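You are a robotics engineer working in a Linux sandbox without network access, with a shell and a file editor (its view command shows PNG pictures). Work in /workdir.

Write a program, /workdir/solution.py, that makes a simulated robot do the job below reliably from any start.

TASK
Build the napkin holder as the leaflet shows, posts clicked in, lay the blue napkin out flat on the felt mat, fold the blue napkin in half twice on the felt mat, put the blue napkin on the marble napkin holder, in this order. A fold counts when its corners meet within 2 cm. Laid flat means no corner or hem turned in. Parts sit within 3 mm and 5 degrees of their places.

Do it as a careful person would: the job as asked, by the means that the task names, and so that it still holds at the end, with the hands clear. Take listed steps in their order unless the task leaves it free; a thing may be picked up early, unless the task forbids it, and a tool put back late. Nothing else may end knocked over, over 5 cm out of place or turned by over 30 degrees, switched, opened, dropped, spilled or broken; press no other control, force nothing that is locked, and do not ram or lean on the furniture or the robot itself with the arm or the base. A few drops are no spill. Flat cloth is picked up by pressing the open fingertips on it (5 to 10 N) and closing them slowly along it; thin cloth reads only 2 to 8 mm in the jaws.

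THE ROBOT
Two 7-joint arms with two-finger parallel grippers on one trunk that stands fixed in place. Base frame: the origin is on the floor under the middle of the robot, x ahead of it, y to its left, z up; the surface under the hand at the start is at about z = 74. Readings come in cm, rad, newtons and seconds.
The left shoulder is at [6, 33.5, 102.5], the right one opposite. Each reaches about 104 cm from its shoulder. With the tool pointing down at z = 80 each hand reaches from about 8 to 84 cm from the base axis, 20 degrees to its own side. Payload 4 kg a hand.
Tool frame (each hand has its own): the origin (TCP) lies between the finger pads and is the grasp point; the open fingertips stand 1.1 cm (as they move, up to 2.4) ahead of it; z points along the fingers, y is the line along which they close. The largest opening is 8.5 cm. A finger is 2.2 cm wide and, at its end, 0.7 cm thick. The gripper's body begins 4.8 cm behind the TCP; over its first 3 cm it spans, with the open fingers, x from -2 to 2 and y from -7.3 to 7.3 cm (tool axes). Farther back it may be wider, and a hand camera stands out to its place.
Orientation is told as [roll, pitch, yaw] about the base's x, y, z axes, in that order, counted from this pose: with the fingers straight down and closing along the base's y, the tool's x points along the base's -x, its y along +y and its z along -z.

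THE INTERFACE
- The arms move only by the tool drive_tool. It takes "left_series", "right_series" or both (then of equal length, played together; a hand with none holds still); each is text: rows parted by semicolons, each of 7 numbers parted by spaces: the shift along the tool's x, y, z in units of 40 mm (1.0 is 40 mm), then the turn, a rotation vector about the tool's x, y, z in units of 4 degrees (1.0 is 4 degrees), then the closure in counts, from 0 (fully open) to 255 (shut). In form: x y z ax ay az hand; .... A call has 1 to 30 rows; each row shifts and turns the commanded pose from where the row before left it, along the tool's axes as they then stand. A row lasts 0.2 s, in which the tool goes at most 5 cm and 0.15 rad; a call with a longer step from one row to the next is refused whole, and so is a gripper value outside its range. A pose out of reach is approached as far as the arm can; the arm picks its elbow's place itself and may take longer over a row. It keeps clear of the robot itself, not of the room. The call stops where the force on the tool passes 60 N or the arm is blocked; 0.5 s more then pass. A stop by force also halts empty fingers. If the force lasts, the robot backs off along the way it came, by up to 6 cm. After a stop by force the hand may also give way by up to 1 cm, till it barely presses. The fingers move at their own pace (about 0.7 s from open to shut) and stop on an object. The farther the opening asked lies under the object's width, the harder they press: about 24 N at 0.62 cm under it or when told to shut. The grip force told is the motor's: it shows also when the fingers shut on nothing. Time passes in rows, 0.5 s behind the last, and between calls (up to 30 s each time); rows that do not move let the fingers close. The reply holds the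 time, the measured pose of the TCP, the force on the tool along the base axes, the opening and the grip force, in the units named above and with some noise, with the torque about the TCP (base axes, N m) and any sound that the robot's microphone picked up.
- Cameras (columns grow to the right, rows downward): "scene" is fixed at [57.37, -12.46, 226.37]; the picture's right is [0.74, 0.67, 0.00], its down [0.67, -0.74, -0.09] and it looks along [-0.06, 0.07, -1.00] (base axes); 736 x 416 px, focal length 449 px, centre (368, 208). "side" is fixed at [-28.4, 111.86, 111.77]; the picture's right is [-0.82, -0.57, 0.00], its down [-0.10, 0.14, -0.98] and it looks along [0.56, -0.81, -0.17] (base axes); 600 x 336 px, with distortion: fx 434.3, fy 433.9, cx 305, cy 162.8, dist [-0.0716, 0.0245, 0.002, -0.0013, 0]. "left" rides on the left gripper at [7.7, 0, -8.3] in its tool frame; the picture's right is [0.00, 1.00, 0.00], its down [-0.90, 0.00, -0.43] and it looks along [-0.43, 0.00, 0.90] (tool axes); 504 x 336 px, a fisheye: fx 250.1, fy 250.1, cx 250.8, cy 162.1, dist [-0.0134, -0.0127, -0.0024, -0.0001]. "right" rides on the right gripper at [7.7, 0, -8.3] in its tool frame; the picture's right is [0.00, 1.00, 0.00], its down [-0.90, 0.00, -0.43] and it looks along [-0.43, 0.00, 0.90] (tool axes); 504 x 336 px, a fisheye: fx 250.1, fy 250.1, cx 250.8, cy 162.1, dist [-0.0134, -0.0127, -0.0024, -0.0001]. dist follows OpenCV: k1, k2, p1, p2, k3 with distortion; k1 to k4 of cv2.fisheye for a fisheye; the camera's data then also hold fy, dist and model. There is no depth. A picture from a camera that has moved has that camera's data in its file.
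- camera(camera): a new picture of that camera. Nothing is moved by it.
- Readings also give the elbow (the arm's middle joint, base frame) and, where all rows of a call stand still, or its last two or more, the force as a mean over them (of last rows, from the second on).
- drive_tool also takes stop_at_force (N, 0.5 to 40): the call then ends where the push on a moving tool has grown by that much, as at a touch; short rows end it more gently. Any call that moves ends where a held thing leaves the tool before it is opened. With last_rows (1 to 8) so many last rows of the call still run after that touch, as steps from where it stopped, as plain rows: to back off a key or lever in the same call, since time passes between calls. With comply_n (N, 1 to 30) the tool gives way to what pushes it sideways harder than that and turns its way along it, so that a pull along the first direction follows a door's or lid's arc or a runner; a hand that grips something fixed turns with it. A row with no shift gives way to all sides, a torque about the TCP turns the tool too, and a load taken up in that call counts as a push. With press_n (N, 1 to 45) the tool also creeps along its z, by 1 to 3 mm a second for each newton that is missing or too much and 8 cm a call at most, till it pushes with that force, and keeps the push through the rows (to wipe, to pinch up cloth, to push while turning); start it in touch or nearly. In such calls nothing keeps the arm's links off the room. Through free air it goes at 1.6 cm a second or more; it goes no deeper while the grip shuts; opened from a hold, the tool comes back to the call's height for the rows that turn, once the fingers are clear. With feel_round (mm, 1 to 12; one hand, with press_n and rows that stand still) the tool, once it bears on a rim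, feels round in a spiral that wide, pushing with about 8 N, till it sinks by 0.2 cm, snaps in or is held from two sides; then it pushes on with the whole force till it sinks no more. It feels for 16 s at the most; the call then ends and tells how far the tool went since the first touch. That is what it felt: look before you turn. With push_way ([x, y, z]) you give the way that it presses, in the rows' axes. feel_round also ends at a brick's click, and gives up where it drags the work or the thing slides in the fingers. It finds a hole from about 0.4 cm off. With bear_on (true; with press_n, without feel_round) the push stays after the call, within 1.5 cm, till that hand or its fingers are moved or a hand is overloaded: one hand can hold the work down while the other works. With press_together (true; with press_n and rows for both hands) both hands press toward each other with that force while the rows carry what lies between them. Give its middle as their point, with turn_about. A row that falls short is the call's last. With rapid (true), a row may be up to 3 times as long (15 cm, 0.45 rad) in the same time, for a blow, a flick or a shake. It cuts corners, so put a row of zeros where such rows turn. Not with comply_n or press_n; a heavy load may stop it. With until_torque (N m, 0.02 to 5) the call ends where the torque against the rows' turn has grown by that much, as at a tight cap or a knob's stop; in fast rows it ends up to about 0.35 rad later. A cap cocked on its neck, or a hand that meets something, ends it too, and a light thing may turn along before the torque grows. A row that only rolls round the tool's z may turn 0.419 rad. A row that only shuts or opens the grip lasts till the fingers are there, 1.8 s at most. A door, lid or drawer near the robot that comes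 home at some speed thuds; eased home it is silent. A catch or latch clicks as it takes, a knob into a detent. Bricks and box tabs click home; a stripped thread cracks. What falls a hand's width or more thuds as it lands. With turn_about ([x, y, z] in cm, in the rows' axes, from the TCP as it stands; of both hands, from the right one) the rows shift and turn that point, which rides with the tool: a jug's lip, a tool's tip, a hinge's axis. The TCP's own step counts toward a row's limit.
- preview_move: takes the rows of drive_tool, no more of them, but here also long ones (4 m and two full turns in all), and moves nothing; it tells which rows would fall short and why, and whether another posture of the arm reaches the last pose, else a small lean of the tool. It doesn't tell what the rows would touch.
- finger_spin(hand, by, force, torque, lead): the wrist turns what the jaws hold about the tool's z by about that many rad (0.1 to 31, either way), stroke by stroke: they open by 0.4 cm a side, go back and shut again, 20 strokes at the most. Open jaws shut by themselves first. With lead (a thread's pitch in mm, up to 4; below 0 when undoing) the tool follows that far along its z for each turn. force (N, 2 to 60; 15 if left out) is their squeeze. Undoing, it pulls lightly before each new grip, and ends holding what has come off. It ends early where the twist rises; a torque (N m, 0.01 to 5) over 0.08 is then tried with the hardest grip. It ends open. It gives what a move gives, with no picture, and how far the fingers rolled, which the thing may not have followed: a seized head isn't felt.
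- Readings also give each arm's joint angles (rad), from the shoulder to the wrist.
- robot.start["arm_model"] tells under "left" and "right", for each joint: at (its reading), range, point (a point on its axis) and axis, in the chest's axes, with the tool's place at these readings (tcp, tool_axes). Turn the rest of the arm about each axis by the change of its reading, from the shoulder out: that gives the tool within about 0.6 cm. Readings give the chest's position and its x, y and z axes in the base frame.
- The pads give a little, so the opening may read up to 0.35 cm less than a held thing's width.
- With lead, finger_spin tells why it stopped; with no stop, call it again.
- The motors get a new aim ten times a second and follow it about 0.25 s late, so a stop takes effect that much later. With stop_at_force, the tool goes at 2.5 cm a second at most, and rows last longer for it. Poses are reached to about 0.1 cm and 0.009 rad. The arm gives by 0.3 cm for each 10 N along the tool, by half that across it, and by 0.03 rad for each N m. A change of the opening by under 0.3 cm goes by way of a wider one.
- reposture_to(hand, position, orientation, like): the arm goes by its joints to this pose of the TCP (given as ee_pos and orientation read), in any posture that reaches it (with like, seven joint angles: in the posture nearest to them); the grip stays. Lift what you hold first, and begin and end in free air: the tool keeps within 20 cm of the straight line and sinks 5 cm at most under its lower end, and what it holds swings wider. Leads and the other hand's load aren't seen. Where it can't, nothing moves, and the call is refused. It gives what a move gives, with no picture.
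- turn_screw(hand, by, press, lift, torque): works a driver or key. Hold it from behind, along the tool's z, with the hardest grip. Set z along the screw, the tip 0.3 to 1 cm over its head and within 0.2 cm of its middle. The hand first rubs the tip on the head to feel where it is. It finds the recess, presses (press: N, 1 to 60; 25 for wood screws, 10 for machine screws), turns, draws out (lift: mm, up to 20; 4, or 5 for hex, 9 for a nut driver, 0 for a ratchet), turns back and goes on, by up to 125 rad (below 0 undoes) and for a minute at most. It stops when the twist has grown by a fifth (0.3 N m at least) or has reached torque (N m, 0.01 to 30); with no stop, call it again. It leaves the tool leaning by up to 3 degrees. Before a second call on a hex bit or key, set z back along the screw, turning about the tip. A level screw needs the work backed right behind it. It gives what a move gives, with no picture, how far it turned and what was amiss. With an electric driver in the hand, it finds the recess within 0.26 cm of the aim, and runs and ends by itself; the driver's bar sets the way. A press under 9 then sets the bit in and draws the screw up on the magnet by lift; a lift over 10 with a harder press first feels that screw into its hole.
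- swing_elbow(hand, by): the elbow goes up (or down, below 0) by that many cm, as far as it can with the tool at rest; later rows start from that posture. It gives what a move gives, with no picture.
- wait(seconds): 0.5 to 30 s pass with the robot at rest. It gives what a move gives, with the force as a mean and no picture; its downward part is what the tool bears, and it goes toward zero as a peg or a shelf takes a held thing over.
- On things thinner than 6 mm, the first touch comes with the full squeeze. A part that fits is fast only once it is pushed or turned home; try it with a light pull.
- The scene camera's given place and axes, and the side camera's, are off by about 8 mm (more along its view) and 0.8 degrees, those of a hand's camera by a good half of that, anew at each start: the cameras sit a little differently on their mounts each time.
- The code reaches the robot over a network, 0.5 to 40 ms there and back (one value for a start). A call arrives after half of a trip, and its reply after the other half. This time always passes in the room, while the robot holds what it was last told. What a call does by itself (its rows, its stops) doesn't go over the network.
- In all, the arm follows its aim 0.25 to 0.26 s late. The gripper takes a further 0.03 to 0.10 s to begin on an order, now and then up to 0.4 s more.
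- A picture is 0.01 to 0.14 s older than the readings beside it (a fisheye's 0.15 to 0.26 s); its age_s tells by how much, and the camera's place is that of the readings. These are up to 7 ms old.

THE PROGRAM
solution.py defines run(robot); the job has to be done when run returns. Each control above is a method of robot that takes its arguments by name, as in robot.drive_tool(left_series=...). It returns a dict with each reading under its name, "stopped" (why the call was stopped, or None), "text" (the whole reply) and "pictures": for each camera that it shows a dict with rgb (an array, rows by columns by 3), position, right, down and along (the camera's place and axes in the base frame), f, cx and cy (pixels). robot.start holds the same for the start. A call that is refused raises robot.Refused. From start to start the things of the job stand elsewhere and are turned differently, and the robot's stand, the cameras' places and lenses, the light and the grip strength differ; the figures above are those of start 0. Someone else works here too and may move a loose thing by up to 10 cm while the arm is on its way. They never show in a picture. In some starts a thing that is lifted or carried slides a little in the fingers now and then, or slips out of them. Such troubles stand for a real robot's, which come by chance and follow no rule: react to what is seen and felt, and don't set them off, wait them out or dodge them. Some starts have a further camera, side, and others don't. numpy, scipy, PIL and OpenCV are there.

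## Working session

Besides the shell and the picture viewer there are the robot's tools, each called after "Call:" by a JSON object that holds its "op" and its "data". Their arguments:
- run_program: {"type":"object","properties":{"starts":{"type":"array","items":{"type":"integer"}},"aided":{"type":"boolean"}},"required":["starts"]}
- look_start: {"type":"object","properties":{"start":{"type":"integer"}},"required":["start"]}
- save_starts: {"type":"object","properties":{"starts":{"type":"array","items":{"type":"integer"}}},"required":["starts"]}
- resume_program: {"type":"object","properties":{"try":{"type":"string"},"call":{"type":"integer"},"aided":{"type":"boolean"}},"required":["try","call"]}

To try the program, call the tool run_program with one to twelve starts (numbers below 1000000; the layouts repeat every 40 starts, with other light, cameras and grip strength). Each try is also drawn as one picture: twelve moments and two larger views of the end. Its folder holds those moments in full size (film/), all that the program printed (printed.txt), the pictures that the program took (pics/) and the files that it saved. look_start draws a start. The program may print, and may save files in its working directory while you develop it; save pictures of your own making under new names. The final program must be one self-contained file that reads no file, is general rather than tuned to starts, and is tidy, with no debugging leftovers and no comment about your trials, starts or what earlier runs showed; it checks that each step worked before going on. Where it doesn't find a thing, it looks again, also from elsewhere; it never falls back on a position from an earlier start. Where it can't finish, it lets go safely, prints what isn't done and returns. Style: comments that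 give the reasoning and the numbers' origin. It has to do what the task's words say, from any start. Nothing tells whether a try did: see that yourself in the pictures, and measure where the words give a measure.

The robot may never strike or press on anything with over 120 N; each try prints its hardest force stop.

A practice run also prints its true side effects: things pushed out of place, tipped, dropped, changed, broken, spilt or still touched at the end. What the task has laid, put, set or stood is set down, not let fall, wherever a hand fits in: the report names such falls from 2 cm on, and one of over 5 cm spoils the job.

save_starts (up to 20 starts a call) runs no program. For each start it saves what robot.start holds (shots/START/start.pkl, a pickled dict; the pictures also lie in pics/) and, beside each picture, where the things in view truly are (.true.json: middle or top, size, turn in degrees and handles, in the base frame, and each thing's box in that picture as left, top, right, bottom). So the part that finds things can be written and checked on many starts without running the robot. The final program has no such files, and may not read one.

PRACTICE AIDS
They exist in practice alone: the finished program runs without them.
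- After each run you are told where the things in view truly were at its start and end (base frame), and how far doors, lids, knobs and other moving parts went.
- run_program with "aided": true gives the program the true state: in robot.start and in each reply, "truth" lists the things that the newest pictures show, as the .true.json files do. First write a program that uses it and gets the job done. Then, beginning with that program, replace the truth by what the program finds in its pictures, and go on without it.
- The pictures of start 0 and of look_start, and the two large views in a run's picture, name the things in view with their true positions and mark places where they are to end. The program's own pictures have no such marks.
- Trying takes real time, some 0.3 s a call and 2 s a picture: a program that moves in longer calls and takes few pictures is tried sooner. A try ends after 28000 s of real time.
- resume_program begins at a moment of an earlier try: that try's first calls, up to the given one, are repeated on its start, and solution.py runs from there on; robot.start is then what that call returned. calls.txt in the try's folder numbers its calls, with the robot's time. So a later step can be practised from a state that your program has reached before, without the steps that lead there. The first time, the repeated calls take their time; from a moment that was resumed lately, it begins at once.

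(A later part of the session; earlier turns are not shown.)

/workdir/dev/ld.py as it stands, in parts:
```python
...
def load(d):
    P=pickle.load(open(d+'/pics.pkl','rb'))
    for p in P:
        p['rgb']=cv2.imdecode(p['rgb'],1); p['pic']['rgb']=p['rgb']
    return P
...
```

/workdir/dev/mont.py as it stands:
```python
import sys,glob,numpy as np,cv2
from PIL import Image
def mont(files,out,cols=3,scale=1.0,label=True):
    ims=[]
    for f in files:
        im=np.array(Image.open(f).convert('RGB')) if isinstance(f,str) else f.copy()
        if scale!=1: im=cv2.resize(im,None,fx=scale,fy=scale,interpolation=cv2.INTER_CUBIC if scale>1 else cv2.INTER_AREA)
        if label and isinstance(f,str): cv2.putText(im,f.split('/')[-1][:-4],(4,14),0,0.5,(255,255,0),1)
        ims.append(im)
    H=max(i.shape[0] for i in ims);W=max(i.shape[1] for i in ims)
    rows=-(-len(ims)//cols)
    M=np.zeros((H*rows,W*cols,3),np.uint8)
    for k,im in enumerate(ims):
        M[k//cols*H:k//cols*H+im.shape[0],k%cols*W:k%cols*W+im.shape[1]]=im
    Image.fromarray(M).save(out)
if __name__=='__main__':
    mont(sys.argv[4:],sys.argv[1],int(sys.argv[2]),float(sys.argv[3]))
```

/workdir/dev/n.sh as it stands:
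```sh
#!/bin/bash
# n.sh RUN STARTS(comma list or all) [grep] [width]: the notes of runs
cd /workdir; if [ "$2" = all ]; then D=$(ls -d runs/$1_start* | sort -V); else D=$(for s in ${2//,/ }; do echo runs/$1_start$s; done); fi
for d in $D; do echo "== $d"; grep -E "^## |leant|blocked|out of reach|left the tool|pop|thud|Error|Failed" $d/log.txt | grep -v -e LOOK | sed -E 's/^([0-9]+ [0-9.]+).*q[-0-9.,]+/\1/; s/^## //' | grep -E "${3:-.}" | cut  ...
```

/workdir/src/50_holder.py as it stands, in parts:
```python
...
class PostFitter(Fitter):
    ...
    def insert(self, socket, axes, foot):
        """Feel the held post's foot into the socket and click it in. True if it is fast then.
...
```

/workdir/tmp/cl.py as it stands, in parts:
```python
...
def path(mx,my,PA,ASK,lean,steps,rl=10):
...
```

```bash
cd /workdir; cat dev/spy.py; dev/n.sh 084 all 'SEED|PINNED|SHUT|DOWN2|FOLDED' 330 | head -120; nproc
```

```text
# ---- development only ----
import time, pickle, json, sys
real_run=run; LIMIT=1e9; WALL=1e9
class TimeUp(BaseException): pass
class Spy:
    def __init__(s, robot):
        s.r=robot; s.start=robot.start; s.Refused=robot.Refused; s.f=open('log.txt','w'); s.n=0; s.pics=[]; s.keep={}; s.truth=robot.start.get('truth'); s.t0=time.time(); s.state=robot.start
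        global SPY; SPY=s
    def note(s,*a):
        s.f.write('## '+' '.join(str(np.round(x,2).tolist()) if isinstance(x,np.ndarray) else ('%.2f'%x if isinstance(x,float) else str(x)) for x in a)+'\n'); s.f.flush()
    def __getattr__(s, name):
        fn=getattr(s.r,name)
        def call(**kw):
            t=time.time(); s.n+=1
            try: r=fn(**kw)
            except s.Refused as e:
                s.note('REFUSED',name,e); raise
            if 'truth' in r: s.truth=r['truth']
            if name=='camera':
                p=dict(r['pictures'][kw['camera']]); p.pop('rgb')
                s.pics.append(dict(n=s.n,cam=kw['camera'],pic=p,state={k:v for k,v in s.state.items() if k not in('pictures','text','truth','arm_model')},truth=r.get('truth'),keep=dict(s.keep),rgb=cv2.imencode('.png',r['pictures'][kw['camera']]['rgb'])[1]))
                nap=[t for t in r.get('truth',[]) if t['name']=='blue napkin']
                s.f.write('%d pic#%d %s %s\n'%(s.n,len(s.pics)-1,kw['camera'],(nap[0]['own_corners'],nap[0]['lies_open']) if nap else ''))
            elif 'clock' in r:
                s.state=r
                hs=[h for h in HANDS if h+'_series' in kw or kw.get('hand')==h] or HANDS
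                o={k:v for k,v in kw.items() if 'series' not in k and k not in('hand','position','orientation','like')}
                extra=[l for l in r['text'].split('\n') if not l.startswith(('clock','left_','right_','chest','left joints','right joints'))]
                s.f.write('%d %.1f (%.0f) %s %s'%(s.n,r['clock'],time.time()-s.t0,name[:5],o or ''))
                for h in hs:
                    q=r[h+'_joint angles']
                    s.f.write(' | %s %s %s F%s o%.2f/%.0f e%.0f,%.0f q%.1f,%.1f,%.1f,%.1f'%(h[0].upper(),r[h+'_ee_pos'],np.round(np.degrees(r[h+'_orientation']),1).tolist(),r[h+'_ft_force'],r[h+'_opening'],r[h+'_grasp_force'],r[h+'_elbow'][1],r[h+'_elbow'][2],q[2],q[4],q[5],q[6]))
                s.f.write(' '+' / '.join(extra).replace('the force on the tool changed by as much as was asked','FORCE').split('; the commanded')[0][:170]+'\n')
            s.f.flush()
            if r.get('clock',0)>LIMIT or time.time()-s.t0>WALL: raise TimeUp()
            return r
        return call
    def things(s,name): return [t for t in s.truth if t['name']==name]
    def done(s):
        pickle.dump(s.pics,open('pics.pkl','wb'))
def note(*a): SPY.note(*a)
def run(robot):
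    s=Spy(robot)
    try: main(s)
    except TimeUp: s.note('TIMEUP'); print('time up')
    except Exception:
        import traceback; s.note(traceback.format_exc()); print(traceback.format_exc()[-600:])
    finally: s.done()

def truth(name,key='centre',near=None):
    T=[t[key] for t in (SPY.truth or []) if t['name']==name]
    if near is not None and T: T=min(T,key=lambda c:norm(np.array(c[:2])-near[:2]))
    return 'T%s'%T

def napkin():
    T=[t for t in (SPY.truth or []) if t['name']=='blue napkin']
    return 'T%s %s'%(np.round(T[0]['own_corners'],1).tolist(),T[0]['lies_open']) if T else 'T-'

def _nap():
    T=[t for t in (SPY.truth or []) if t['name']=='blue napkin']
    return np.array(T[0]['own_corners']) if T else None
def corner_off(xy):
    C=_nap()
    return 'T-' if C is None else 'off%s'%np.sort(np.linalg.norm(C[:,:2]-xy[:2],axis=1))[:2].round(1).tolist()
def fold_gaps():
    C=_nap()
    if C is None: return 'T-'
    return 'gaps%s'%sorted(round(norm(a-b),1) for a,b in itertools.combinations(C,2))
DETAIL=0
def gaps_now(pics=0):
    if not DETAIL: return ''
    if pics:
        for h in HANDS: SPY.camera(camera=h)
    SPY.camera(camera='scene')
    return napkin()+' '+fold_gaps()
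== runs/084_start1
SEED 5 4.80
FOLDED? 484 [18.43, 36.89] 0.97 1.58 0 T[[48.3, 16.7, 74.6], [48.2, 16.8, 75.1], [47.1, -19.6, 74.8], [47.3, -19.6, 74.6]] 0.48 gaps[0.3, 0.5, 36.3, 36.3, 36.4, 36.4]
PINNED T[[48.3, 16.7, 74.6], [48.2, 16.7, 75.1], [47.0, -19.0, 74.8], [47.2, -18.9, 74.6]] 0.49 gaps[0.3, 0.5, 35.6, 35.6, 35.7, 35.7]
SHUT 0.40 0.20 T[[48.3, 16.7, 74.6], [48.2, 16.7, 75.1], [47.5, -14.8, 77.5], [49.2, -15.6, 74.9]] 0.39 gaps[0.5, 3.2, 31.6, 31.6, 32.3, 32.3]
DOWN2 498 4.80 25.00 T[[48.2, 16.5, 74.6], [48.3, 16.6, 75.3], [48.6, 14.2, 77.8], [49.6, 12.4, 75.4]] 0.25 gaps[0.7, 3.2, 3.5, 4.0, 4.4, 4.4]
FOLDED? 515 [18.9, 18.3] 1.00 0.43 8 T[[48.2, 16.5, 74.6], [48.1, 16.7, 74.9], [49.2, 16.6, 74.8], [49.2, 13.7, 76.1]] 0.26 gaps[0.4, 1.0, 1.1, 3.2, 3.3, 3.4]
PINNED T[[48.2, 16.5, 74.6], [48.1, 16.8, 74.7], [49.0, 17.1, 74.7], [49.0, 14.2, 76.0]] 0.25 gaps[0.3, 0.9, 1.0, 2.8, 3.0, 3.2]
SHUT 0.34 0.29 T[[48.2, 16.5, 74.6], [48.1, 17.0, 74.7], [49.0, 17.3, 74.7], [49.2, 14.6, 76.0]] 0.19 gaps[0.5, 0.9, 1.1, 2.6, 2.9, 3.0]
FOLDED? 573 [18.62, 18.47] 1.01 0.67 0 T[[48.7, -30.7, 75.8], [48.6, -30.7, 75.7], [48.4, -31.7, 75.8], [48.7, -31.2, 75.7]] 0.26 gaps[0.1, 0.5, 0.5, 0.6, 1.0, 1.0]
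== runs/084_start2
SEED 5 4.80
== runs/084_start3
SEED 6 3.40
FOLDED? 380 [18.42, 36.9] 0.98 1.67 0 T[[43.0, -15.0, 74.6], [43.2, -15.4, 74.6], [43.3, 21.5, 74.6], [43.7, 21.6, 74.8]] 0.5 gaps[0.4, 0.5, 36.5, 36.6, 36.9, 37.0]
PINNED T[[42.9, -14.2, 74.7], [43.4, -15.4, 74.6], [43.3, 21.5, 74.6], [43.7, 21.6, 74.8]] 0.5 gaps[0.5, 1.3, 35.7, 35.8, 36.9, 37.0]
SHUT 0.24 0.20 T[[43.0, -12.7, 75.6], [43.5, -13.1, 75.6], [43.2, 21.5, 74.6], [43.7, 21.5, 74.8]] 0.41 gaps[0.5, 0.6, 34.2, 34.2, 34.6, 34.6]
DOWN2 397 3.40 25.00 T[[44.3, 20.6, 76.2], [43.4, 18.7, 76.8], [43.2, 21.4, 74.6], [43.5, 21.6, 74.9]] 0.25 gaps[0.5, 1.8, 2.1, 2.2, 3.5, 3.5]
FOLDED? 414 [19.15, 19.17] 1.04 0.46 0 T[[44.4, 22.5, 74.7], [43.6, 22.2, 75.3], [43.2, 21.4, 74.6], [43.7, 21.8, 74.7]] 0.25 gaps[0.6, 0.7, 1.0, 1.0, 1.1, 1.6]
PINNED T[[44.4, 22.5, 74.7], [43.6, 22.2, 75.4], [43.2, 21.4, 74.6], [43.7, 21.8, 74.7]] 0.25 gaps[0.6, 0.8, 1.0, 1.1, 1.2, 1.6]
SHUT 0.44 0.30 T[[44.4, 22.7, 74.6], [43.5, 22.4, 75.3], [43.2, 21.3, 74.6], [43.6, 21.7, 74.6]] 0.19 gaps[0.6, 1.0, 1.2, 1.3, 1.3, 1.8]
FOLDED? 472 [18.45, 18.37] 0.95 1.36 0 T[[33.5, -43.0, 75.7], [34.0, -44.5, 75.7], [34.8, -39.4, 75.7], [33.7, -40.9, 75.7]] 0.23 gaps[1.6, 1.9, 2.1, 3.6, 3.8, 5.2]
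== runs/084_start5
SEED 5 4.80
FOLDED? 447 [18.3, 36.9] 0.99 1.88 0 T[[43.6, 17.1, 74.6], [43.3, 17.1, 74.7], [43.5, -19.5, 74.8], [44.0, -19.6, 74.6]] 0.5 gaps[0.3, 0.5, 36.6, 36.6, 36.7, 36.7]
PINNED T[[43.6, 16.9, 74.6], [43.4, 16.9, 74.7], [43.4, -18.7, 75.0], [44.1, -18.9, 74.6]] 0.49 gaps[0.2, 0.8, 35.6, 35.6, 35.8, 35.8]
SHUT 0.19 0.21 T[[43.6, 16.9, 74.6], [43.4, 16.9, 74.7], [43.4, -15.7, 77.0], [45.3, -14.9, 75.7]] 0.39 gaps[0.2, 2.4, 31.9, 31.9, 32.7, 32.7]
DOWN2 461 4.80 25.00 T[[43.6, 16.9, 74.6], [43.4, 16.8, 74.6], [43.4, 14.6, 77.2], [44.8, 13.3, 76.1]] 0.25 gaps[0.2, 2.2, 3.4, 3.5, 4.1, 4.1]
FOLDED? 478 [18.89, 18.76] 1.02 0.42 0 T[[43.6, 16.9, 74.6], [43.4, 16.8, 74.7], [43.7, 16.9, 75.0], [44.6, 15.9, 76.0]] 0.26 gaps[0.2, 0.4, 0.4, 1.7, 2.0, 2.0]
PINNED T[[43.6, 16.9, 74.6], [43.4, 16.8, 74.7], [43.7, 17.0, 74.9], [44.6, 15.9, 76.0]] 0.24 gaps[0.2, 0.3, 0.4, 1.8, 2.0, 2.0]
SHUT 0.29 0.26 T[[43.6, 16.9, 74.6], [43.4, 16.8, 74.7], [43.7, 17.0, 74.9], [44.6, 16.0, 76.0]] 0.19 gaps[0.2, 0.3, 0.4, 1.7, 1.9, 1.9]
FOLDED? 536 [18.08, 18.46] 0.96 0.69 0 T[[45.3, -31.1, 76.0], [45.5, -30.8, 76.0], [45.4, -31.4, 75.9], [45.6, -30.4, 75.7]] 0.25 gaps[0.3, 0.4, 0.5, 0.6, 0.8, 1.0]
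== runs/084_start11
SEED 6 3.40
FOLDED? 508 [18.57, 36.66] 0.99 1.57 0 T[[43.3, -20.4, 74.6], [43.1, 16.2, 74.7], [42.9, 16.4, 74.6], [43.4, -20.5, 74.6]] 0.5 gaps[0.1, 0.3, 36.6, 36.7, 36.8, 36.9]
PINNED T[[43.2, -19.7, 74.7], [43.1, 16.2, 74.7], [42.9, 16.4, 74.6], [43.3, -19.7, 74.6]] 0.5 gaps[0.1, 0.3, 35.9, 35.9, 36.1, 36.1]
SHUT 0.21 0.21 T[[43.1, -17.9, 76.4], [43.1, 16.2, 74.7], [42.9, 16.4, 74.6], [44.2, -17.5, 75.8]] 0.41 gaps[0.3, 1.3, 33.7, 33.9, 34.1, 34.3]
DOWN2 523 3.40 25.00 T[[43.2, 15.1, 76.4], [43.2, 16.3, 74.7], [42.9, 16.3, 74.6], [43.6, 14.3, 76.0]] 0.26 gaps[0.3, 1.0, 2.1, 2.2, 2.4, 2.5]
FOLDED? 540 [19.05, 18.8] 1.03 0.51 0 T[[43.6, 16.7, 74.7], [43.1, 16.3, 74.7], [42.9, 16.3, 74.6], [42.9, 15.3, 75.1]] 0.26 gaps[0.2, 0.6, 0.8, 1.1, 1.1, 1.6]
PINNED T[[43.1, 16.9, 75.0], [43.1, 16.3, 74.7], [42.9, 16.3, 74.6], [42.8, 15.9, 75.2]] 0.26 gaps[0.2, 0.7, 0.7, 0.7, 0.7, 1.1]
SHUT 0.32 0.29 T[[42.8, 17.1, 75.0], [43.1, 16.5, 74.6], [42.9, 16.3, 74.6], [42.6, 16.1, 75.0]] 0.2 gaps[0.3, 0.5, 0.8, 0.8, 0.9, 1.0]
FOLDED? 597 [18.64, 18.9] 1.02 0.60 0 T[[33.7, -48.0, 76.1], [33.9, -48.9, 75.7], [34.0, -49.3, 75.7], [34.3, -47.2, 77.6]] 0.26 gaps[0.4, 1.0, 1.4, 1.8, 2.6, 2.8]
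== runs/084_start12
SEED 1 4.80
FOLDED? 473 [18.44, 36.76] 0.99 1.55 0 T[[47.4, -24.9, 74.7], [47.5, -24.7, 74.6], [47.9, 12.0, 74.6], [47.9, 11.9, 74.8]] 0.5 gaps[0.2, 0.2, 36.6, 36.7, 36.8, 36.9]
PINNED T[[47.5, -24.2, 74.7], [47.6, -24.0, 74.6], [47.9, 11.9, 74.6], [47.9, 11.8, 74.8]] 0.49 gaps[0.2, 0.2, 35.8, 35.9, 36.0, 36.1]
SHUT 0.26 0.18 T[[48.3, -22.1, 76.8], [50.7, -19.9, 74.6], [47.9, 11.9, 74.6], [47.9, 11.8, 74.8]] 0.39 gaps[0.2, 3.9, 31.8, 31.9, 34.0, 34.1]
DOWN2 487 4.80 25.00 T[[48.8, 9.3, 78.1], [50.7, 7.1, 75.6], [47.9, 11.9, 74.6], [48.0, 11.9, 74.8]] 0.25 gaps[0.2, 3.8, 4.3, 4.5, 5.6, 5.6]
FOLDED? 504 [19.05, 18.74] 1.01 1.06 0 T[[49.4, 12.7, 75.7], [48.7, 10.4, 76.1], [47.9, 11.9, 74.6], [47.9, 11.9, 74.9]] 0.26 gaps[0.3, 1.9, 2.0, 2.1, 2.3, 2.4]
PINNED T[[49.4, 12.8, 75.7], [48.7, 10.4, 76.1], [47.9, 11.9, 74.6], [47.9, 11.9, 74.9]] 0.25 gaps[0.3, 1.9, 2.1, 2.1, 2.3, 2.5]
SHUT 0.32 0.33 T[[49.4, 13.1, 75.6], [48.8, 10.9, 76.1], [47.9, 11.9, 74.6], [47.9, 12.2, 74.9]] 0.2 gaps[0.4, 1.9, 2.0, 2.0, 2.2, 2.3]
FOLDED? 563 [18.62, 19.28] 1.03 1.18 0 T[[48.1, -38.0, 75.8], [49.0, -37.1, 75.7], [48.6, -35.8, 76.0], [48.4, -36.0, 75.7]] 0.26 gaps[0.4, 1.3, 1.3, 1.4, 2.0, 2.3]
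== runs/084_start15
SEED 6 3.40
FOLDED? 449 [18.35, 36.81] 0.99 1.86 0 T[[42.9, -19.7, 74.7], [43.0, -19.6, 74.6], [43.4, 17.2, 74.6], [43.8, 16.7, 75.9]] 0.49 gaps[0.2, 1.4, 36.3, 36.4, 36.8, 36.9]
PINNED T[[42.8, -18.7, 74.7], [42.8, -18.7, 74.6], [43.4, 17.2, 74.6], [43.8, 16.7, 75.8]] 0.49 gaps[0.1, 1.4, 35.4, 35.4, 35.9, 35.9]
SHUT 0.19 0.21 T[[44.1, -18.2, 75.7], [44.3, -17.7, 74.6], [43.4, 17.2, 74.6], [43.8, 16.7, 75.8]] 0.4 gaps[1.2, 1.4, 34.4, 34.9, 34.9, 35.4]
DOWN2 464 3.40 25.00 T[[43.6, 15.1, 75.6], [57.8, 2.3, 75.4], [43.2, 16.9, 74.6], [43.5, 16.5, 74.9]] 0.25 gaps[0.6, 1.6, 2.1, 19.1, 20.2, 20.7]
FOLDED? 481 [18.79, 18.46] 1.00 0.77 875 T[[43.8, 16.1, 74.8], [57.8, 2.3, 75.3], [43.2, 16.9, 74.6], [43.5, 16.6, 74.8]] 0.25 gaps[0.5, 0.6, 1.0, 19.7, 20.2, 20.7]
== runs/084_start16
SEED 5 4.80
== runs/084_start18
SEED 5 4.80
FOLDED? 610 [18.45, 37.17] 0.99 1.69 0 T[[43.2, -25.3, 74.6], [43.1, -25.1, 74.6], [43.6, 11.7, 75.1], [43.6, 10.8, 75.5]] 0.5 gaps[0.2, 1.0, 35.9, 36.1, 36.8, 37.0]
PINNED T[[43.0, -24.6, 74.6], [43.0, -24.4, 74.6], [43.6, 11.6, 75.1], [43.6, 10.7, 75.5]] 0.5 gaps[0.2, 1.0, 35.1, 35.3, 36.0, 36.2]
SHUT 0.19 0.20 T[[43.8, -22.3, 76.8], [45.4, -20.5, 74.6], [43.6, 11.7, 75.1], [43.6, 10.7, 75.5]] 0.39 gaps[1.1, 3.3, 31.3, 32.3, 33.0, 34.0]
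DOWN2 626 4.80 25.00 T[[43.7, 9.0, 77.4], [45.4, 7.2, 75.3], [43.5, 11.5, 75.1], [43.7, 10.7, 75.6]] 0.26 gaps[1.0, 2.5, 3.2, 3.4, 3.9, 4.7]
FOLDED? 643 [18.9, 18.45] 1.00 0.58 0 T[[44.1, 10.9, 75.7], [44.6, 8.2, 75.9], [43.5, 11.5, 75.1], [43.7, 10.7, 75.5]] 0.26 gaps[0.5, 0.9, 1.0, 2.7, 2.8, 3.6]
PINNED T[[44.0, 11.1, 75.8], [44.5, 8.4, 75.9], [43.5, 11.5, 75.0], [43.7, 10.8, 75.5]] 0.25 gaps[0.5, 0.9, 1.0, 2.6, 2.7, 3.4]
SHUT 0.37 0.34 T[[44.1, 11.2, 75.9], [44.5, 8.4, 75.9], [43.6, 11.5, 75.1], [43.7, 10.8, 75.5]] 0.18 gaps[0.7, 0.8, 1.0, 2.6, 2.8, 3.3]
== runs/084_start20
SEED 5 4.80
== runs/084_start22
SEED 7 4.80
FOLDED? 486 [18.35, 36.77] 0.99 1.75 0 T[[43.1, 16.5, 74.6], [44.5, -18.7, 74.8], [43.0, -20.3, 74.6], [43.0, 16.4, 74.6]] 0.5 gaps[0.1, 2.2, 35.1, 35.2, 36.7, 36.8]
PINNED T[[43.1, 16.4, 74.6], [44.6, -18.2, 74.8], [43.1, -19.7, 74.6], [43.0, 16.4, 74.6]] 0.5 gaps[0.1, 2.1, 34.6, 34.6, 36.1, 36.1]
SHUT 0.36 0.18 T[[43.1, 16.4, 74.6], [44.4, -16.2, 76.0], [43.8, -17.4, 77.2], [43.0, 16.4, 74.6]] 0.4 gaps[0.1, 1.8, 32.7, 32.7, 33.9, 33.9]
DOWN2 500 4.80 25.00 T[[43.0, 16.3, 74.6], [43.6, 12.7, 76.3], [43.1, 13.5, 77.6], [42.9, 16.2, 74.6]] 0.26 gaps[0.1, 1.6, 4.0, 4.0, 4.0, 4.1]
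FOLDED? 517 [18.79, 18.48] 1.00 0.43 0 T[[43.0, 16.3, 74.6], [42.7, 14.1, 74.8], [43.5, 16.0, 75.3], [42.8, 16.2, 74.7]] 0.26 gaps[0.2, 0.9, 0.9, 2.1, 2.1, 2.2]
PINNED T[[43.0, 16.3, 74.6], [42.7, 14.4, 74.8], [43.5, 16.1, 75.3], [42.8, 16.3, 74.7]] 0.25 gaps[0.2, 0.9, 0.9, 1.9, 1.9, 1.9]
SHUT 0.33 0.30 T[[43.0, 16.3, 74.6], [42.8, 14.7, 74.8], [43.6, 16.2, 75.3], [42.9, 16.4, 74.7]] 0.19 gaps[0.2, 0.9, 0.9, 1.6, 1.7, 1.8]
FOLDED? 575 [18.23, 18.27] 0.90 1.46 0 T[[39.4, -45.5, 75.8], [38.3, -48.0, 75.7], [38.1, -47.0, 75.9], [38.6, -45.2, 75.7]] 0.22 gaps[0.9, 1.0, 1.9, 2.0, 2.7, 2.8]
== runs/084_start24
SEED 0 3.40
FOLDED? 593 [18.45, 36.9] 1.00 1.80 0 T[[43.1, -25.0, 74.7], [43.3, -24.8, 74.6], [43.6, 11.7, 74.6], [43.1, 11.6, 74.6]] 0.49 gaps[0.3, 0.5, 36.4, 36.5, 36.6, 36.7]
PINNED T[[43.0, -24.3, 74.7], [43.2, -24.1, 74.6], [43.7, 11.5, 74.6], [43.2, 11.4, 74.6]] 0.49 gaps[0.3, 0.5, 35.5, 35.6, 35.7, 35.8]
SHUT 0.15 0.20 T[[44.1, -23.4, 75.7], [44.7, -23.3, 74.6], [43.7, 11.5, 74.6], [43.2, 11.4, 74.6]] 0.4 gaps[0.5, 1.3, 34.7, 34.8, 34.8, 34.9]
DOWN2 609 3.40 25.00 T[[42.8, 9.2, 76.5], [57.9, -1.1, 75.2], [43.7, 11.5, 74.6], [43.2, 11.5, 74.6]] 0.23 gaps[0.5, 3.0, 3.1, 18.3, 19.0, 19.4]
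FOLDED? 626 [18.77, 18.22] 0.95 1.02 3675 T[[43.3, 11.3, 74.8], [58.1, -1.1, 75.1], [43.7, 11.5, 74.6], [43.2, 11.5, 74.6]] 0.23 gaps[0.3, 0.5, 0.5, 19.1, 19.3, 19.5]
2
```

```bash
cd /workdir; cat dev/ld.py; cat src/37_outline.py; for s in 2 16; do grep -n -E "pic#|FLAT\?" runs/084_start$s/*/log.txt runs/084_start$s/log.txt 2>/dev/null | grep -B1 'FLAT?' | grep pic | cut -c1-90; done
```

```text
import pickle,cv2,glob,sys,numpy as np
sys.path.insert(0,'/workdir/dev')
from mont import mont
def load(d):
    P=pickle.load(open(d+'/pics.pkl','rb'))
    for p in P:
        p['rgb']=cv2.imdecode(p['rgb'],1); p['pic']['rgb']=p['rgb']
    return P
def show(d,ns,out='tmp/a.png',cols=3,scale=1,crop=None):
    P=load(d); ims=[]
    for p in P:
        if ns is None or p['n'] in ns:
            im=p['rgb'].copy()
            if crop: im=im[crop[1]:crop[3],crop[0]:crop[2]]
            if im.shape[1]>504: im=cv2.resize(im,(504,int(im.shape[0]*504/im.shape[1])),interpolation=cv2.INTER_AREA)
            im=cv2.resize(im,None,fx=scale,fy=scale,interpolation=cv2.INTER_CUBIC if scale>=1 else cv2.INTER_AREA)
            cv2.putText(im,'%d %s'%(p['n'],p['cam']),(4,14),0,0.5,(255,255,0),1); ims.append(im)
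    mont(ims,out,cols)
def tags(d):
    T={}
    for l in open(d+'/log.txt'):
        if l.startswith('## LOOK'):
            w=l.split(); T[int(w[-1])]='_'.join(w[2:-1])
    return T
def tagged(d):
    T=tags(d); P=load(d)
    for p in P: p['tag']=T.get(p['n'],'')
    return P
def sheet(dirs,want,out='tmp/a.png',scale=0.62,cols=None):
    ims=[]
    for d in dirs:
        P=tagged(d)
        for w in want:
            tag,cam,k=(w.split(':')+['',''])[:3]
            Q=[p for p in P if p['tag']==tag and (not cam or p['cam']==cam)]
            im=Q[int(k or 0)]['rgb'].copy() if len(Q)>int(k or 0) else np.zeros((336,504,3),np.uint8)
            if im.shape[1]>504: im=np.ascontiguousarray(im[40:376,116:620]) if im.shape[0]>400 else np.ascontiguousarray(im[:,48:552])
            im=cv2.resize(im,None,fx=scale,fy=scale,interpolation=cv2.INTER_AREA if scale<1 else cv2.INTER_CUBIC)
            cv2.putText(im,d.split('start')[-1]+' '+w,(4,14),0,0.45,(255,255,0),1); ims.append(im)
    mont(ims,out,cols or len(want))
def allpics(d,out='tmp/a.png',cols=4,scale=0.85,skip=('x',),crop=None):
    ims=[]
    for p in tagged(d):
        if p['cam']=='scene' or p['tag'] in skip: continue
        im=p['rgb'] if crop is None else p['rgb'][crop[1]:crop[3],crop[0]:crop[2]]
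        im=cv2.resize(im,None,fx=scale,fy=scale,interpolation=cv2.INTER_AREA if scale<1 else cv2.INTER_CUBIC); cv2.putText(im,'%d %s %s'%(p['n'],p['tag'],p['cam'][0]),(4,14),0,0.45,(255,255,0),1); ims.append(im)
    mont(ims,out,cols)

# ---------------------------------------------------------------------------------------------
# Finding the napkin
# ---------------------------------------------------------------------------------------------

EDGE = 36.6  # the napkin's edge, measured lying flat
Corner = namedtuple("Corner", "xy inward angle")


class Outline:
    """The napkin's outline as seen from straight above."""

    def __init__(self, grid, mask, unseen, view, z):
        self.grid, self.mask, self.view, self.z = grid, mask, view, z
        self.cells = grid.place(np.argwhere(mask))
        self.middle = self.cells.mean(0)
        self.share = len(self.cells) * grid.step ** 2 / EDGE ** 2  # of the flat napkin's area
        rim = max(cv2.findContours(mask.astype(np.uint8), cv2.RETR_EXTERNAL, cv2.CHAIN_APPROX_NONE)[0], key=len)
        rim = ndimage.gaussian_filter1d(grid.place(rim[:, 0, ::-1]), 1.5, axis=0, mode="wrap")
        run = np.r_[0, np.cumsum(np.linalg.norm(np.diff(rim, axis=0), axis=1))]
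        self.rim = np.stack([np.interp(np.arange(0, run[-1], 0.1), run, rim[:, k]) for k in (0, 1)], axis=1)
        self.cut = self.rim[grid.sample(ndimage.binary_dilation(unseen, iterations=3), self.rim) > 0.5]

    def covers(self, xy):
        return self.grid.sample(self.mask, np.atleast_2d(xy)) > 0.5

    @cached_property
    def corners(self):
        """Where the rim turns outward sharply, judged over 4 cm to either side."""
        before, after = (np.roll(self.rim, k, axis=0) - self.rim for k in (40, -40))
        before, after = (v / np.maximum(np.linalg.norm(v, axis=1, keepdims=True), 1e-9) for v in (before, after))
        angle = np.arccos(np.clip((before * after).sum(1), -1, 1))
        inward = before + after
        inward /= np.maximum(np.linalg.norm(inward, axis=1, keepdims=True), 1e-9)
        angle[~self.covers(self.rim + inward * 1.2)] = math.pi
        sharpest = (angle == ndimage.minimum_filter1d(angle, 61, mode="wrap")) & (angle < 135 * DEG)
        return [Corner(self.rim[k], inward[k], angle[k]) for k in np.flatnonzero(sharpest)]

    @cached_property
    def box(self):
        """The smallest rectangle round the outline, turned less than 45 degrees from the base's axes."""
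        middle, _, degrees = cv2.minAreaRect(self.rim.astype(np.float32))
        return Frame(middle, wrap(degrees * DEG, math.pi / 2))

    @cached_property
    def size(self):
        return np.ptp(self.box.local(self.rim), axis=0)

    def end(self, ahead, left):
        """The point of the rim that reaches farthest into one corner of that rectangle."""
        return self.rim[np.argmax(self.box.local(self.rim) @ (ahead, left))]

    @cached_property
    def ends(self):
        return np.array([self.end(*signs) for signs in ((1, 1), (-1, 1), (-1, -1), (1, -1))])

    def nearest(self, xy):
        return self.rim[np.argmin(np.linalg.norm(self.rim - xy, axis=1))]

    @cached_property
    def strays(self):
        """How far each point of the rim lies inside the straight lines between the four ends."""
        return np.min([(self.rim - a) @ left_of(unit(b - a)) for a, b in zip(self.ends, np.roll(self.ends, -1, axis=0))], axis=0)

    @cached_property
    def dent(self):
        return float(self.strays.max())

    def has_corner(self, xy, within, least, most):
        """Whether there is a corner near a place with an angle between these, in degrees."""
        return any(norm(corner.xy - xy) < within and least < corner.angle / DEG < most for corner in self.corners)

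    @cached_property
    def inner_edges(self):
        """Points over 1.8 cm inside the rim where a hem or a fold shows.

        Brightness changes by 1.4 e-folds a cm or more across those, by 0.5 at most on mere waves.
        """
        grid = Grid(self.box.middle, self.size / 2 + 2, 0.08)
        flat, known = self.view.flatten(self.view.rgb.sum(2), grid, self.z)
        slope = np.hypot(*np.gradient(np.log(grid.blur(flat, 0.13) + 3), grid.step))
        depth = ndimage.distance_transform_edt(self.covers(grid.points()) & known) * grid.step
        return grid.place(np.argwhere((slope > 0.85) & (depth > 1.8)))

    def tip(self, direction):
        """The corner that stands out farthest in a direction."""
        end = self.rim[np.argmax(self.rim @ direction)]
        near = [corner for corner in self.corners if norm(corner.xy - end) < 3]
        if near:
            return min(near, key=lambda corner: norm(corner.xy - end))
        return Corner(end, unit(self.cells[np.linalg.norm(self.cells - end, axis=1) < 5].mean(0) - end), 150 * DEG)


def find_napkin(views, near, half, z):
    """The outline of the largest blue patch on the level z, or None."""
    grid = Grid(near, half, 0.15 if np.max(half) > 15 else 0.08)
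    flats = [view.flatten(view.blue, grid, z) for view in views]
    least = np.min([np.where(known, flat, 9) for flat, known in flats], axis=0)
    blue = grid.blur(np.where(least > 8, 0, np.clip(least, 0, 1)), 0.12) > 0.5
    labels, count = ndimage.label(ndimage.binary_opening(blue, iterations=1))
    if count == 0:
        return None
    mask = ndimage.binary_fill_holes(labels == 1 + np.argmax(np.bincount(labels.ravel())[1:]))
    return Outline(grid, mask, least > 8, views[0], z) if mask.sum() * grid.step ** 2 > 6 else None

runs/084_start2/log.txt:372:274 pic#38 left ([[57.5, 31.9, 74.7], [65.1, 20.7, 74.2], [60.
runs/084_start2/log.txt:458:335 pic#47 left ([[75.8, 12.3, 74.6], [73.6, -13.7, 75.4], [40
runs/084_start2/log.txt:542:396 pic#55 left ([[68.3, 13.3, 74.6], [75.7, -17.9, 77.4], [43
runs/084_start2/log.txt:589:429 pic#61 left ([[76.2, 14.4, 74.6], [76.1, -17.4, 76.7], [43
runs/084_start2/log.txt:636:462 pic#67 left ([[76.2, 13.8, 74.6], [74.5, -18.4, 76.5], [42
runs/084_start2/log.txt:683:495 pic#73 left ([[75.4, 14.5, 74.6], [75.1, -17.3, 76.4], [43
runs/084_start2/log.txt:730:528 pic#79 left ([[73.9, 16.1, 74.6], [75.4, -15.7, 76.4], [43
runs/084_start2/log.txt:779:562 pic#85 left ([[76.2, 14.5, 74.6], [75.9, -17.8, 77.0], [43
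runs/084_start2/log.txt:826:595 pic#91 left ([[74.5, 14.0, 74.6], [71.7, -17.9, 76.4], [44
runs/084_start2/log.txt:875:629 pic#97 left ([[79.2, 14.0, 74.6], [77.9, -18.4, 75.7], [46
runs/084_start2/log.txt:922:662 pic#103 left ([[76.3, 13.9, 74.6], [80.1, -18.0, 76.1], [4
runs/084_start16/log.txt:360:264 pic#38 left ([[54.8, 31.2, 74.1], [63.1, 20.5, 74.1], [61
runs/084_start16/log.txt:493:360 pic#51 left ([[41.5, 18.4, 74.6], [42.4, -15.8, 76.0], [7
runs/084_start16/log.txt:540:393 pic#57 left ([[41.6, 17.7, 74.6], [42.4, -16.3, 76.0], [7
runs/084_start16/log.txt:587:426 pic#63 left ([[39.9, 16.0, 74.6], [42.1, -17.8, 76.0], [7
runs/084_start16/log.txt:634:459 pic#69 left ([[41.8, 17.6, 74.6], [42.1, -16.7, 76.0], [7
runs/084_start16/log.txt:683:493 pic#75 left ([[41.1, 17.2, 74.6], [42.6, -16.9, 76.0], [7
runs/084_start16/log.txt:732:527 pic#81 left ([[38.3, 14.5, 74.6], [36.7, -18.1, 74.6], [6
runs/084_start16/log.txt:796:573 pic#88 left ([[38.4, 13.6, 74.6], [44.0, -16.1, 74.6], [6
runs/084_start16/log.txt:843:606 pic#94 left ([[40.6, 15.4, 74.6], [49.5, -16.0, 74.6], [6
runs/084_start16/log.txt:890:639 pic#100 left ([[43.1, 17.8, 74.6], [52.5, -14.0, 74.6], [
```

```bash
cd /workdir; cat > tmp/v.py <<'E'
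import sys; sys.path.insert(0,'dev')
from ld import *
ims=[]
for s,ns in ((2,(335,396,429,462,595,662)),(16,(360,393,426,459,527,606))):
    P=load('runs/084_start%d'%s)
    for p in P:
        if p['n'] in ns:
            im=p['rgb'][40:300,100:420].copy(); im=cv2.resize(im,None,fx=1.5,fy=1.5,interpolation=cv2.INTER_CUBIC)
            im=np.clip(im.astype(float)*1.3,0,255).astype(np.uint8)
            cv2.putText(im,'%d %d'%(s,p['n']),(4,14),0,0.5,(255,255,0),1); ims.append(im)
mont(ims,'tmp/a.png',4)
E
python tmp/v.py
```

```text
(no output)
```

View /workdir/tmp/a.png

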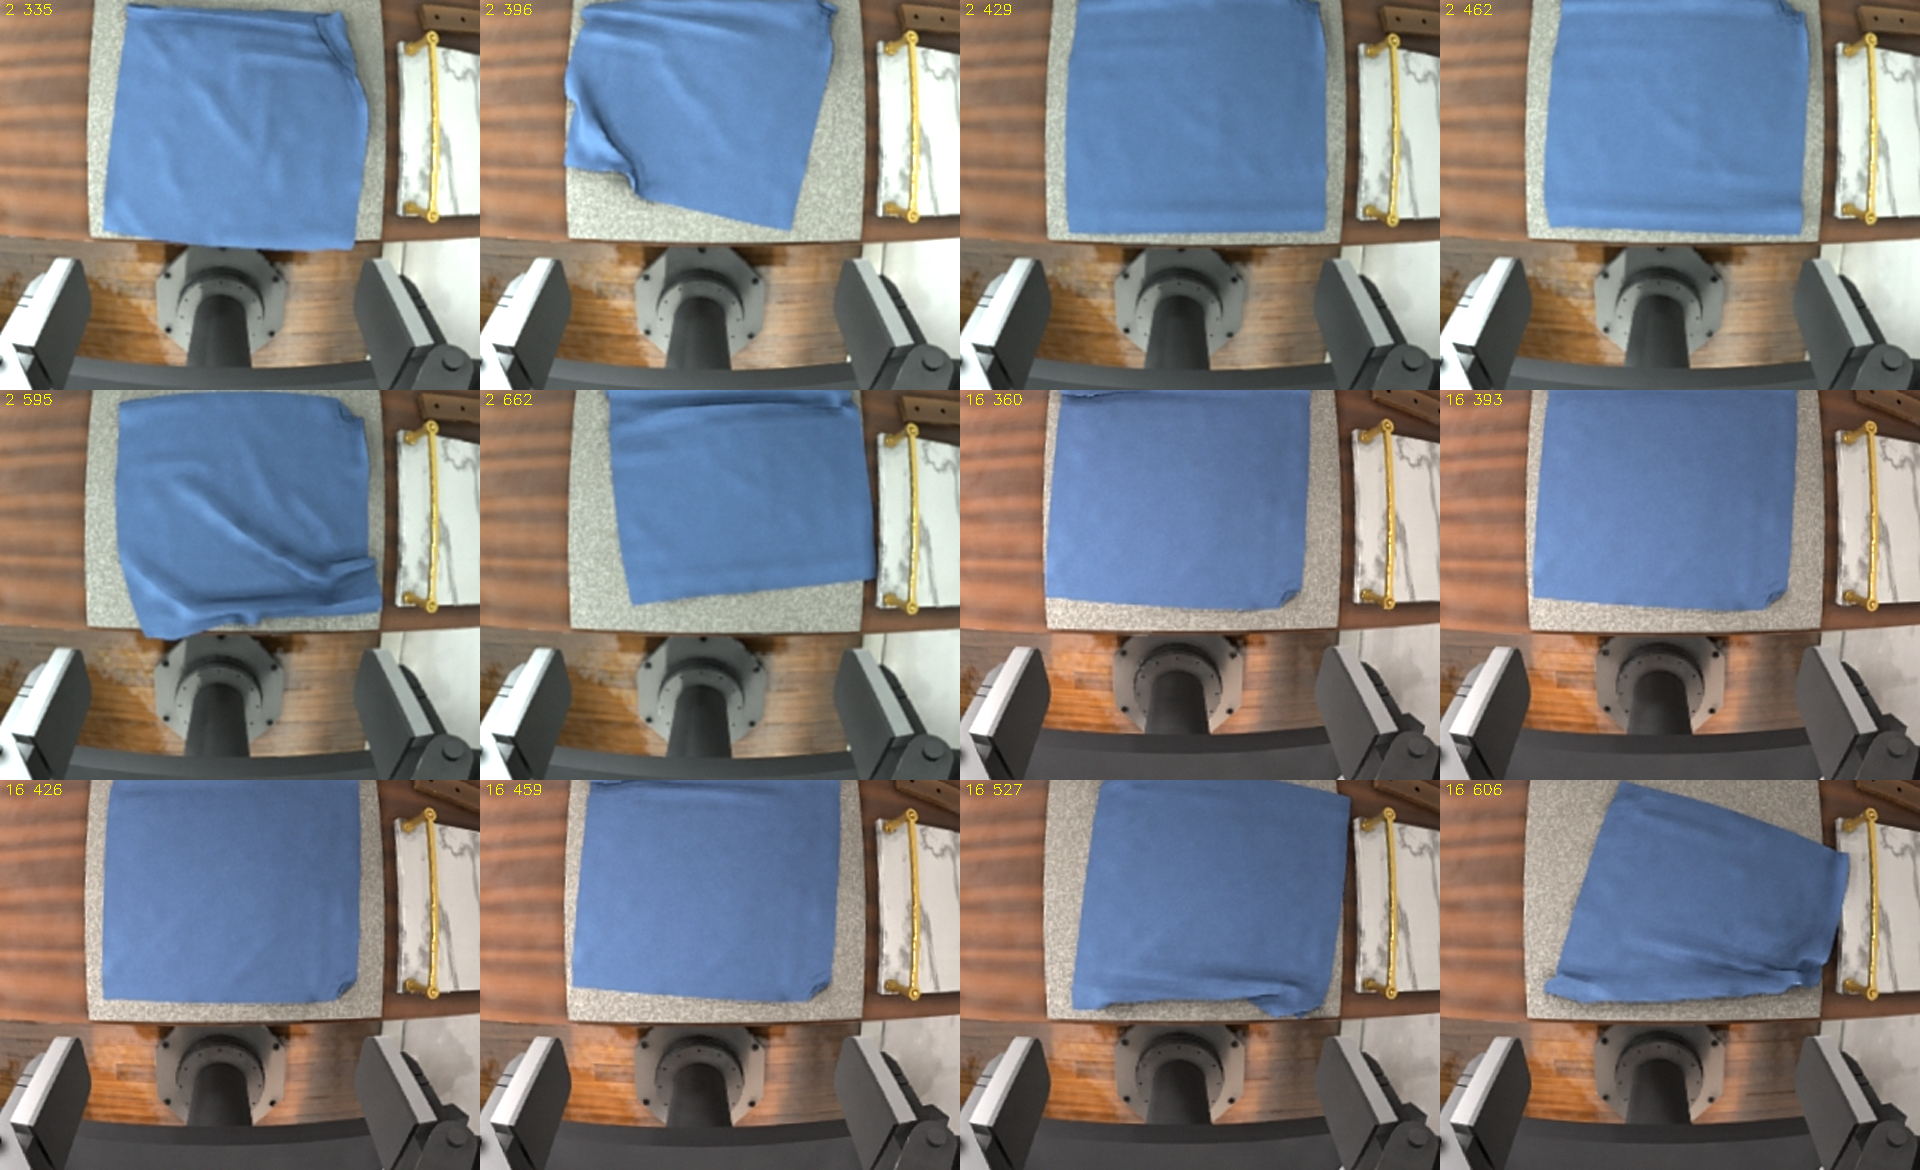

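```bash
cd /workdir; grep -E "pic#|SINGLE|APEX|LAY|DONE|CORNER|PINCHED|POSE" runs/084_start20/log.txt | awk '/CORNER/{f=1} f' | cut -c1-130 | head -70; cat > tmp/v.py <<'E'
import sys; sys.path.insert(0,'dev')
from ld import *
ims=[]
P=[p for p in load('runs/084_start20') if p['n']>440 and p['n']<590 and p['cam']!='scene']
for p in P[:20]:
    im=np.clip(p['rgb'].astype(float)*1.2,0,255).astype(np.uint8); im=cv2.resize(im,None,fx=.75,fy=.75,interpolation=cv2.INTER_AREA)
    cv2.putText(im,'%d %s'%(p['n'],p['cam']),(4,14),0,0.5,(255,255,0),1); ims.append(im)
mont(ims,'tmp/a.png',5)
E
python tmp/v.py
```

```text
## CORNER left ([65.6, 32.3], -135, 101) off[6.9, 14.5]
## POSE 0.00 45 1
## PINCHED {'l': 0.26}
423 pic#57 right ([[53.5, 2.8, 74.6], [55.6, 7.2, 74.6], [66.0, 33.0, 74.1], [52.6, 29.8, 74.1]], 0.32)
## SINGLE 29.87 94.00 off[0.5, 4.4] off[7.2, 9.8]
431 pic#58 left ([[53.5, 2.8, 74.6], [55.6, 7.2, 74.6], [66.1, 33.0, 74.1], [52.6, 29.6, 74.1]], 0.32)
## CORNER left ([53.7, 2.9], 53, 92) off[0.2, 4.7]
## POSE 0.00 45 1
## PINCHED {'l': 0.0}
444 pic#59 left ([[51.6, 2.7, 74.6], [55.7, 7.2, 74.6], [66.1, 33.0, 74.1], [52.5, 29.6, 74.1]], 0.35)
## CORNER left ([51.8, 2.9], 51, 93) off[0.3, 5.8]
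## POSE 0.00 45 1
## PINCHED {'l': 0.19}
456 pic#60 right ([[55.9, 37.6, 74.9], [55.5, 15.1, 74.0], [53.1, -11.4, 75.1], [57.8, 14.6, 74.1]], 0.35)
## SINGLE 44.02 58.06 off[0.3, 26.1] off[2.0, 20.6]
463 pic#61 left ([[55.3, 37.2, 74.1], [55.5, 15.1, 74.0], [53.1, -11.5, 75.0], [57.8, 14.6, 74.1]], 0.35)
## CORNER left ([52.9, -11.4], 66, 58) off[0.2, 26.4]
## POSE 0.00 45 1
## PINCHED {'l': 0.18}
475 pic#62 right ([[54.4, -7.3, 74.6], [58.4, 2.9, 74.9], [53.4, 38.5, 75.7], [55.4, 5.6, 75.6]], 0.34)
## SINGLE 39.72 95.87 off[0.5, 10.5] off[4.5, 30.2]
478 pic#63 right ([[54.4, -7.3, 74.6], [58.4, 2.9, 74.9], [53.4, 38.5, 75.7], [55.4, 5.6, 75.6]], 0.34)
## CORNER right ([54.5, -7.0], 96, 94) off[0.4, 10.6]
## POSE 0.00 -45 -1
## PINCHED {'r': 0.19}
493 pic#64 left ([[49.9, -22.1, 74.8], [70.7, -1.8, 77.0], [46.0, 20.3, 74.3], [71.6, 2.7, 74.6]], 0.39)
496 pic#65 left ([[49.9, -22.1, 74.8], [70.7, -1.8, 77.0], [46.0, 20.3, 74.3], [71.6, 2.7, 74.6]], 0.39)
## APEX 27.55 150.00 off[0.7, 4.8] off[2.4, 27.2]
499 pic#66 left ([[49.9, -22.1, 74.8], [70.7, -1.8, 77.0], [46.0, 20.3, 74.3], [71.6, 2.7, 74.6]], 0.39)
## CORNER left ([71.4, -2.1], 177, 150) off[0.7, 4.8]
## POSE 0.19 45 1
## PINCHED {'l': 0.29}
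## LAY 1 25.23 [0.4, -1.6, 0.5] [-0.9, 1.0, -0.4] 0.23 0.19
513 pic#67 left ([[74.8, -27.5, 74.6], [74.2, 0.6, 74.8], [43.0, 1.7, 76.9], [71.6, 2.3, 74.6]], 0.39)
514 pic#68 right ([[74.8, -27.5, 74.6], [74.2, 0.6, 74.7], [43.0, 1.7, 76.9], [71.6, 2.3, 74.6]], 0.39)
515 pic#69 scene ([[74.8, -27.5, 74.6], [74.2, 0.6, 74.7], [43.0, 1.7, 76.9], [71.6, 2.3, 74.6]], 0.39)
## DONE True 519 787.20
525 pic#70 left ([[77.5, -29.0, 74.6], [78.4, 0.1, 74.6], [44.2, 2.3, 78.1], [74.2, 2.5, 74.6]], 0.5)
528 pic#71 left ([[77.5, -29.0, 74.6], [78.4, 0.1, 74.6], [44.2, 2.3, 78.1], [74.2, 2.5, 74.6]], 0.5)
## CORNER left ([43.8, 1.8], 21, 47) off[0.6, 30.4]
## POSE 0.00 45 1
## PINCHED {'l': 0.17}
539 pic#72 right ([[53.5, -7.3, 74.6], [60.0, 12.8, 74.1], [52.2, 37.4, 77.0], [56.8, 5.2, 74.5]], 0.35)
## SINGLE 39.77 97.07 off[0.4, 12.5] off[4.8, 23.1]
542 pic#73 right ([[53.5, -7.3, 74.6], [60.0, 12.8, 74.0], [52.2, 37.4, 77.0], [56.8, 5.2, 74.5]], 0.35)
## CORNER right ([53.6, -7.0], 77, 96) off[0.3, 12.6]
## POSE 0.00 -45 -1
## PINCHED {'r': 0.2}
557 pic#74 left ([[49.9, -21.8, 74.6], [71.5, 0.3, 74.6], [46.2, 19.8, 75.1], [70.8, -2.5, 74.6]], 0.41)
## APEX 28.80 150.00 off[0.3, 2.7] off[2.2, 26.7]
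560 pic#75 left ([[49.9, -21.8, 74.6], [71.5, 0.3, 74.6], [46.2, 19.8, 75.1], [70.8, -2.5, 74.6]], 0.41)
## CORNER left ([71.2, 0.1], -175, 150) off[0.3, 2.7]
## POSE 0.00 45 1
## PINCHED {'l': 0.3}
## LAY 1 26.82 [-0.3, -1.8, 0.4] [0.2, 1.8, 0.6] 0.22 0.20
574 pic#76 left ([[74.8, -28.1, 74.6], [75.5, 1.2, 74.7], [46.8, 11.7, 74.1], [75.6, -1.2, 75.0]], 0.43)
575 pic#77 right ([[74.8, -28.1, 74.6], [75.5, 1.2, 74.7], [46.8, 11.7, 74.1], [75.6, -1.2, 75.0]], 0.43)
576 pic#78 scene ([[74.8, -28.1, 74.6], [75.5, 1.2, 74.7], [46.8, 11.7, 74.1], [75.6, -1.2, 75.0]], 0.43)
## DONE True 580 904.20
587 pic#79 left ([[79.0, -28.4, 74.6], [78.1, 2.5, 74.6], [46.8, 11.7, 74.1], [75.9, -1.1, 74.5]], 0.48)
590 pic#80 left ([[79.0, -28.4, 74.6], [78.1, 2.5, 74.6], [46.8, 11.7, 74.1], [75.9, -1.1, 74.5]], 0.48)
## CORNER left ([78.7, -28.3], 135, 90) off[0.3, 27.3]
## POSE 5.73 205 1
## PINCHED {'l': 0.17}
## DONE False 598 953.30
607 pic#81 left ([[50.4, -4.9, 74.8], [54.8, -8.4, 74.9], [60.0, -0.6, 74.6], [57.1, -3.8, 74.6]], 0.19)
610 pic#82 left ([[50.4, -4.9, 74.8], [54.8, -8.4, 74.9], [60.0, -0.6, 74.6], [57.1, -3.8, 74.6]], 0.19)
## CORNER left ([47.3, -11.0], 36, 109) off[6.9, 8.0]
## POSE 0.00 45 1
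## PINCHED {'l': 0.1}
```

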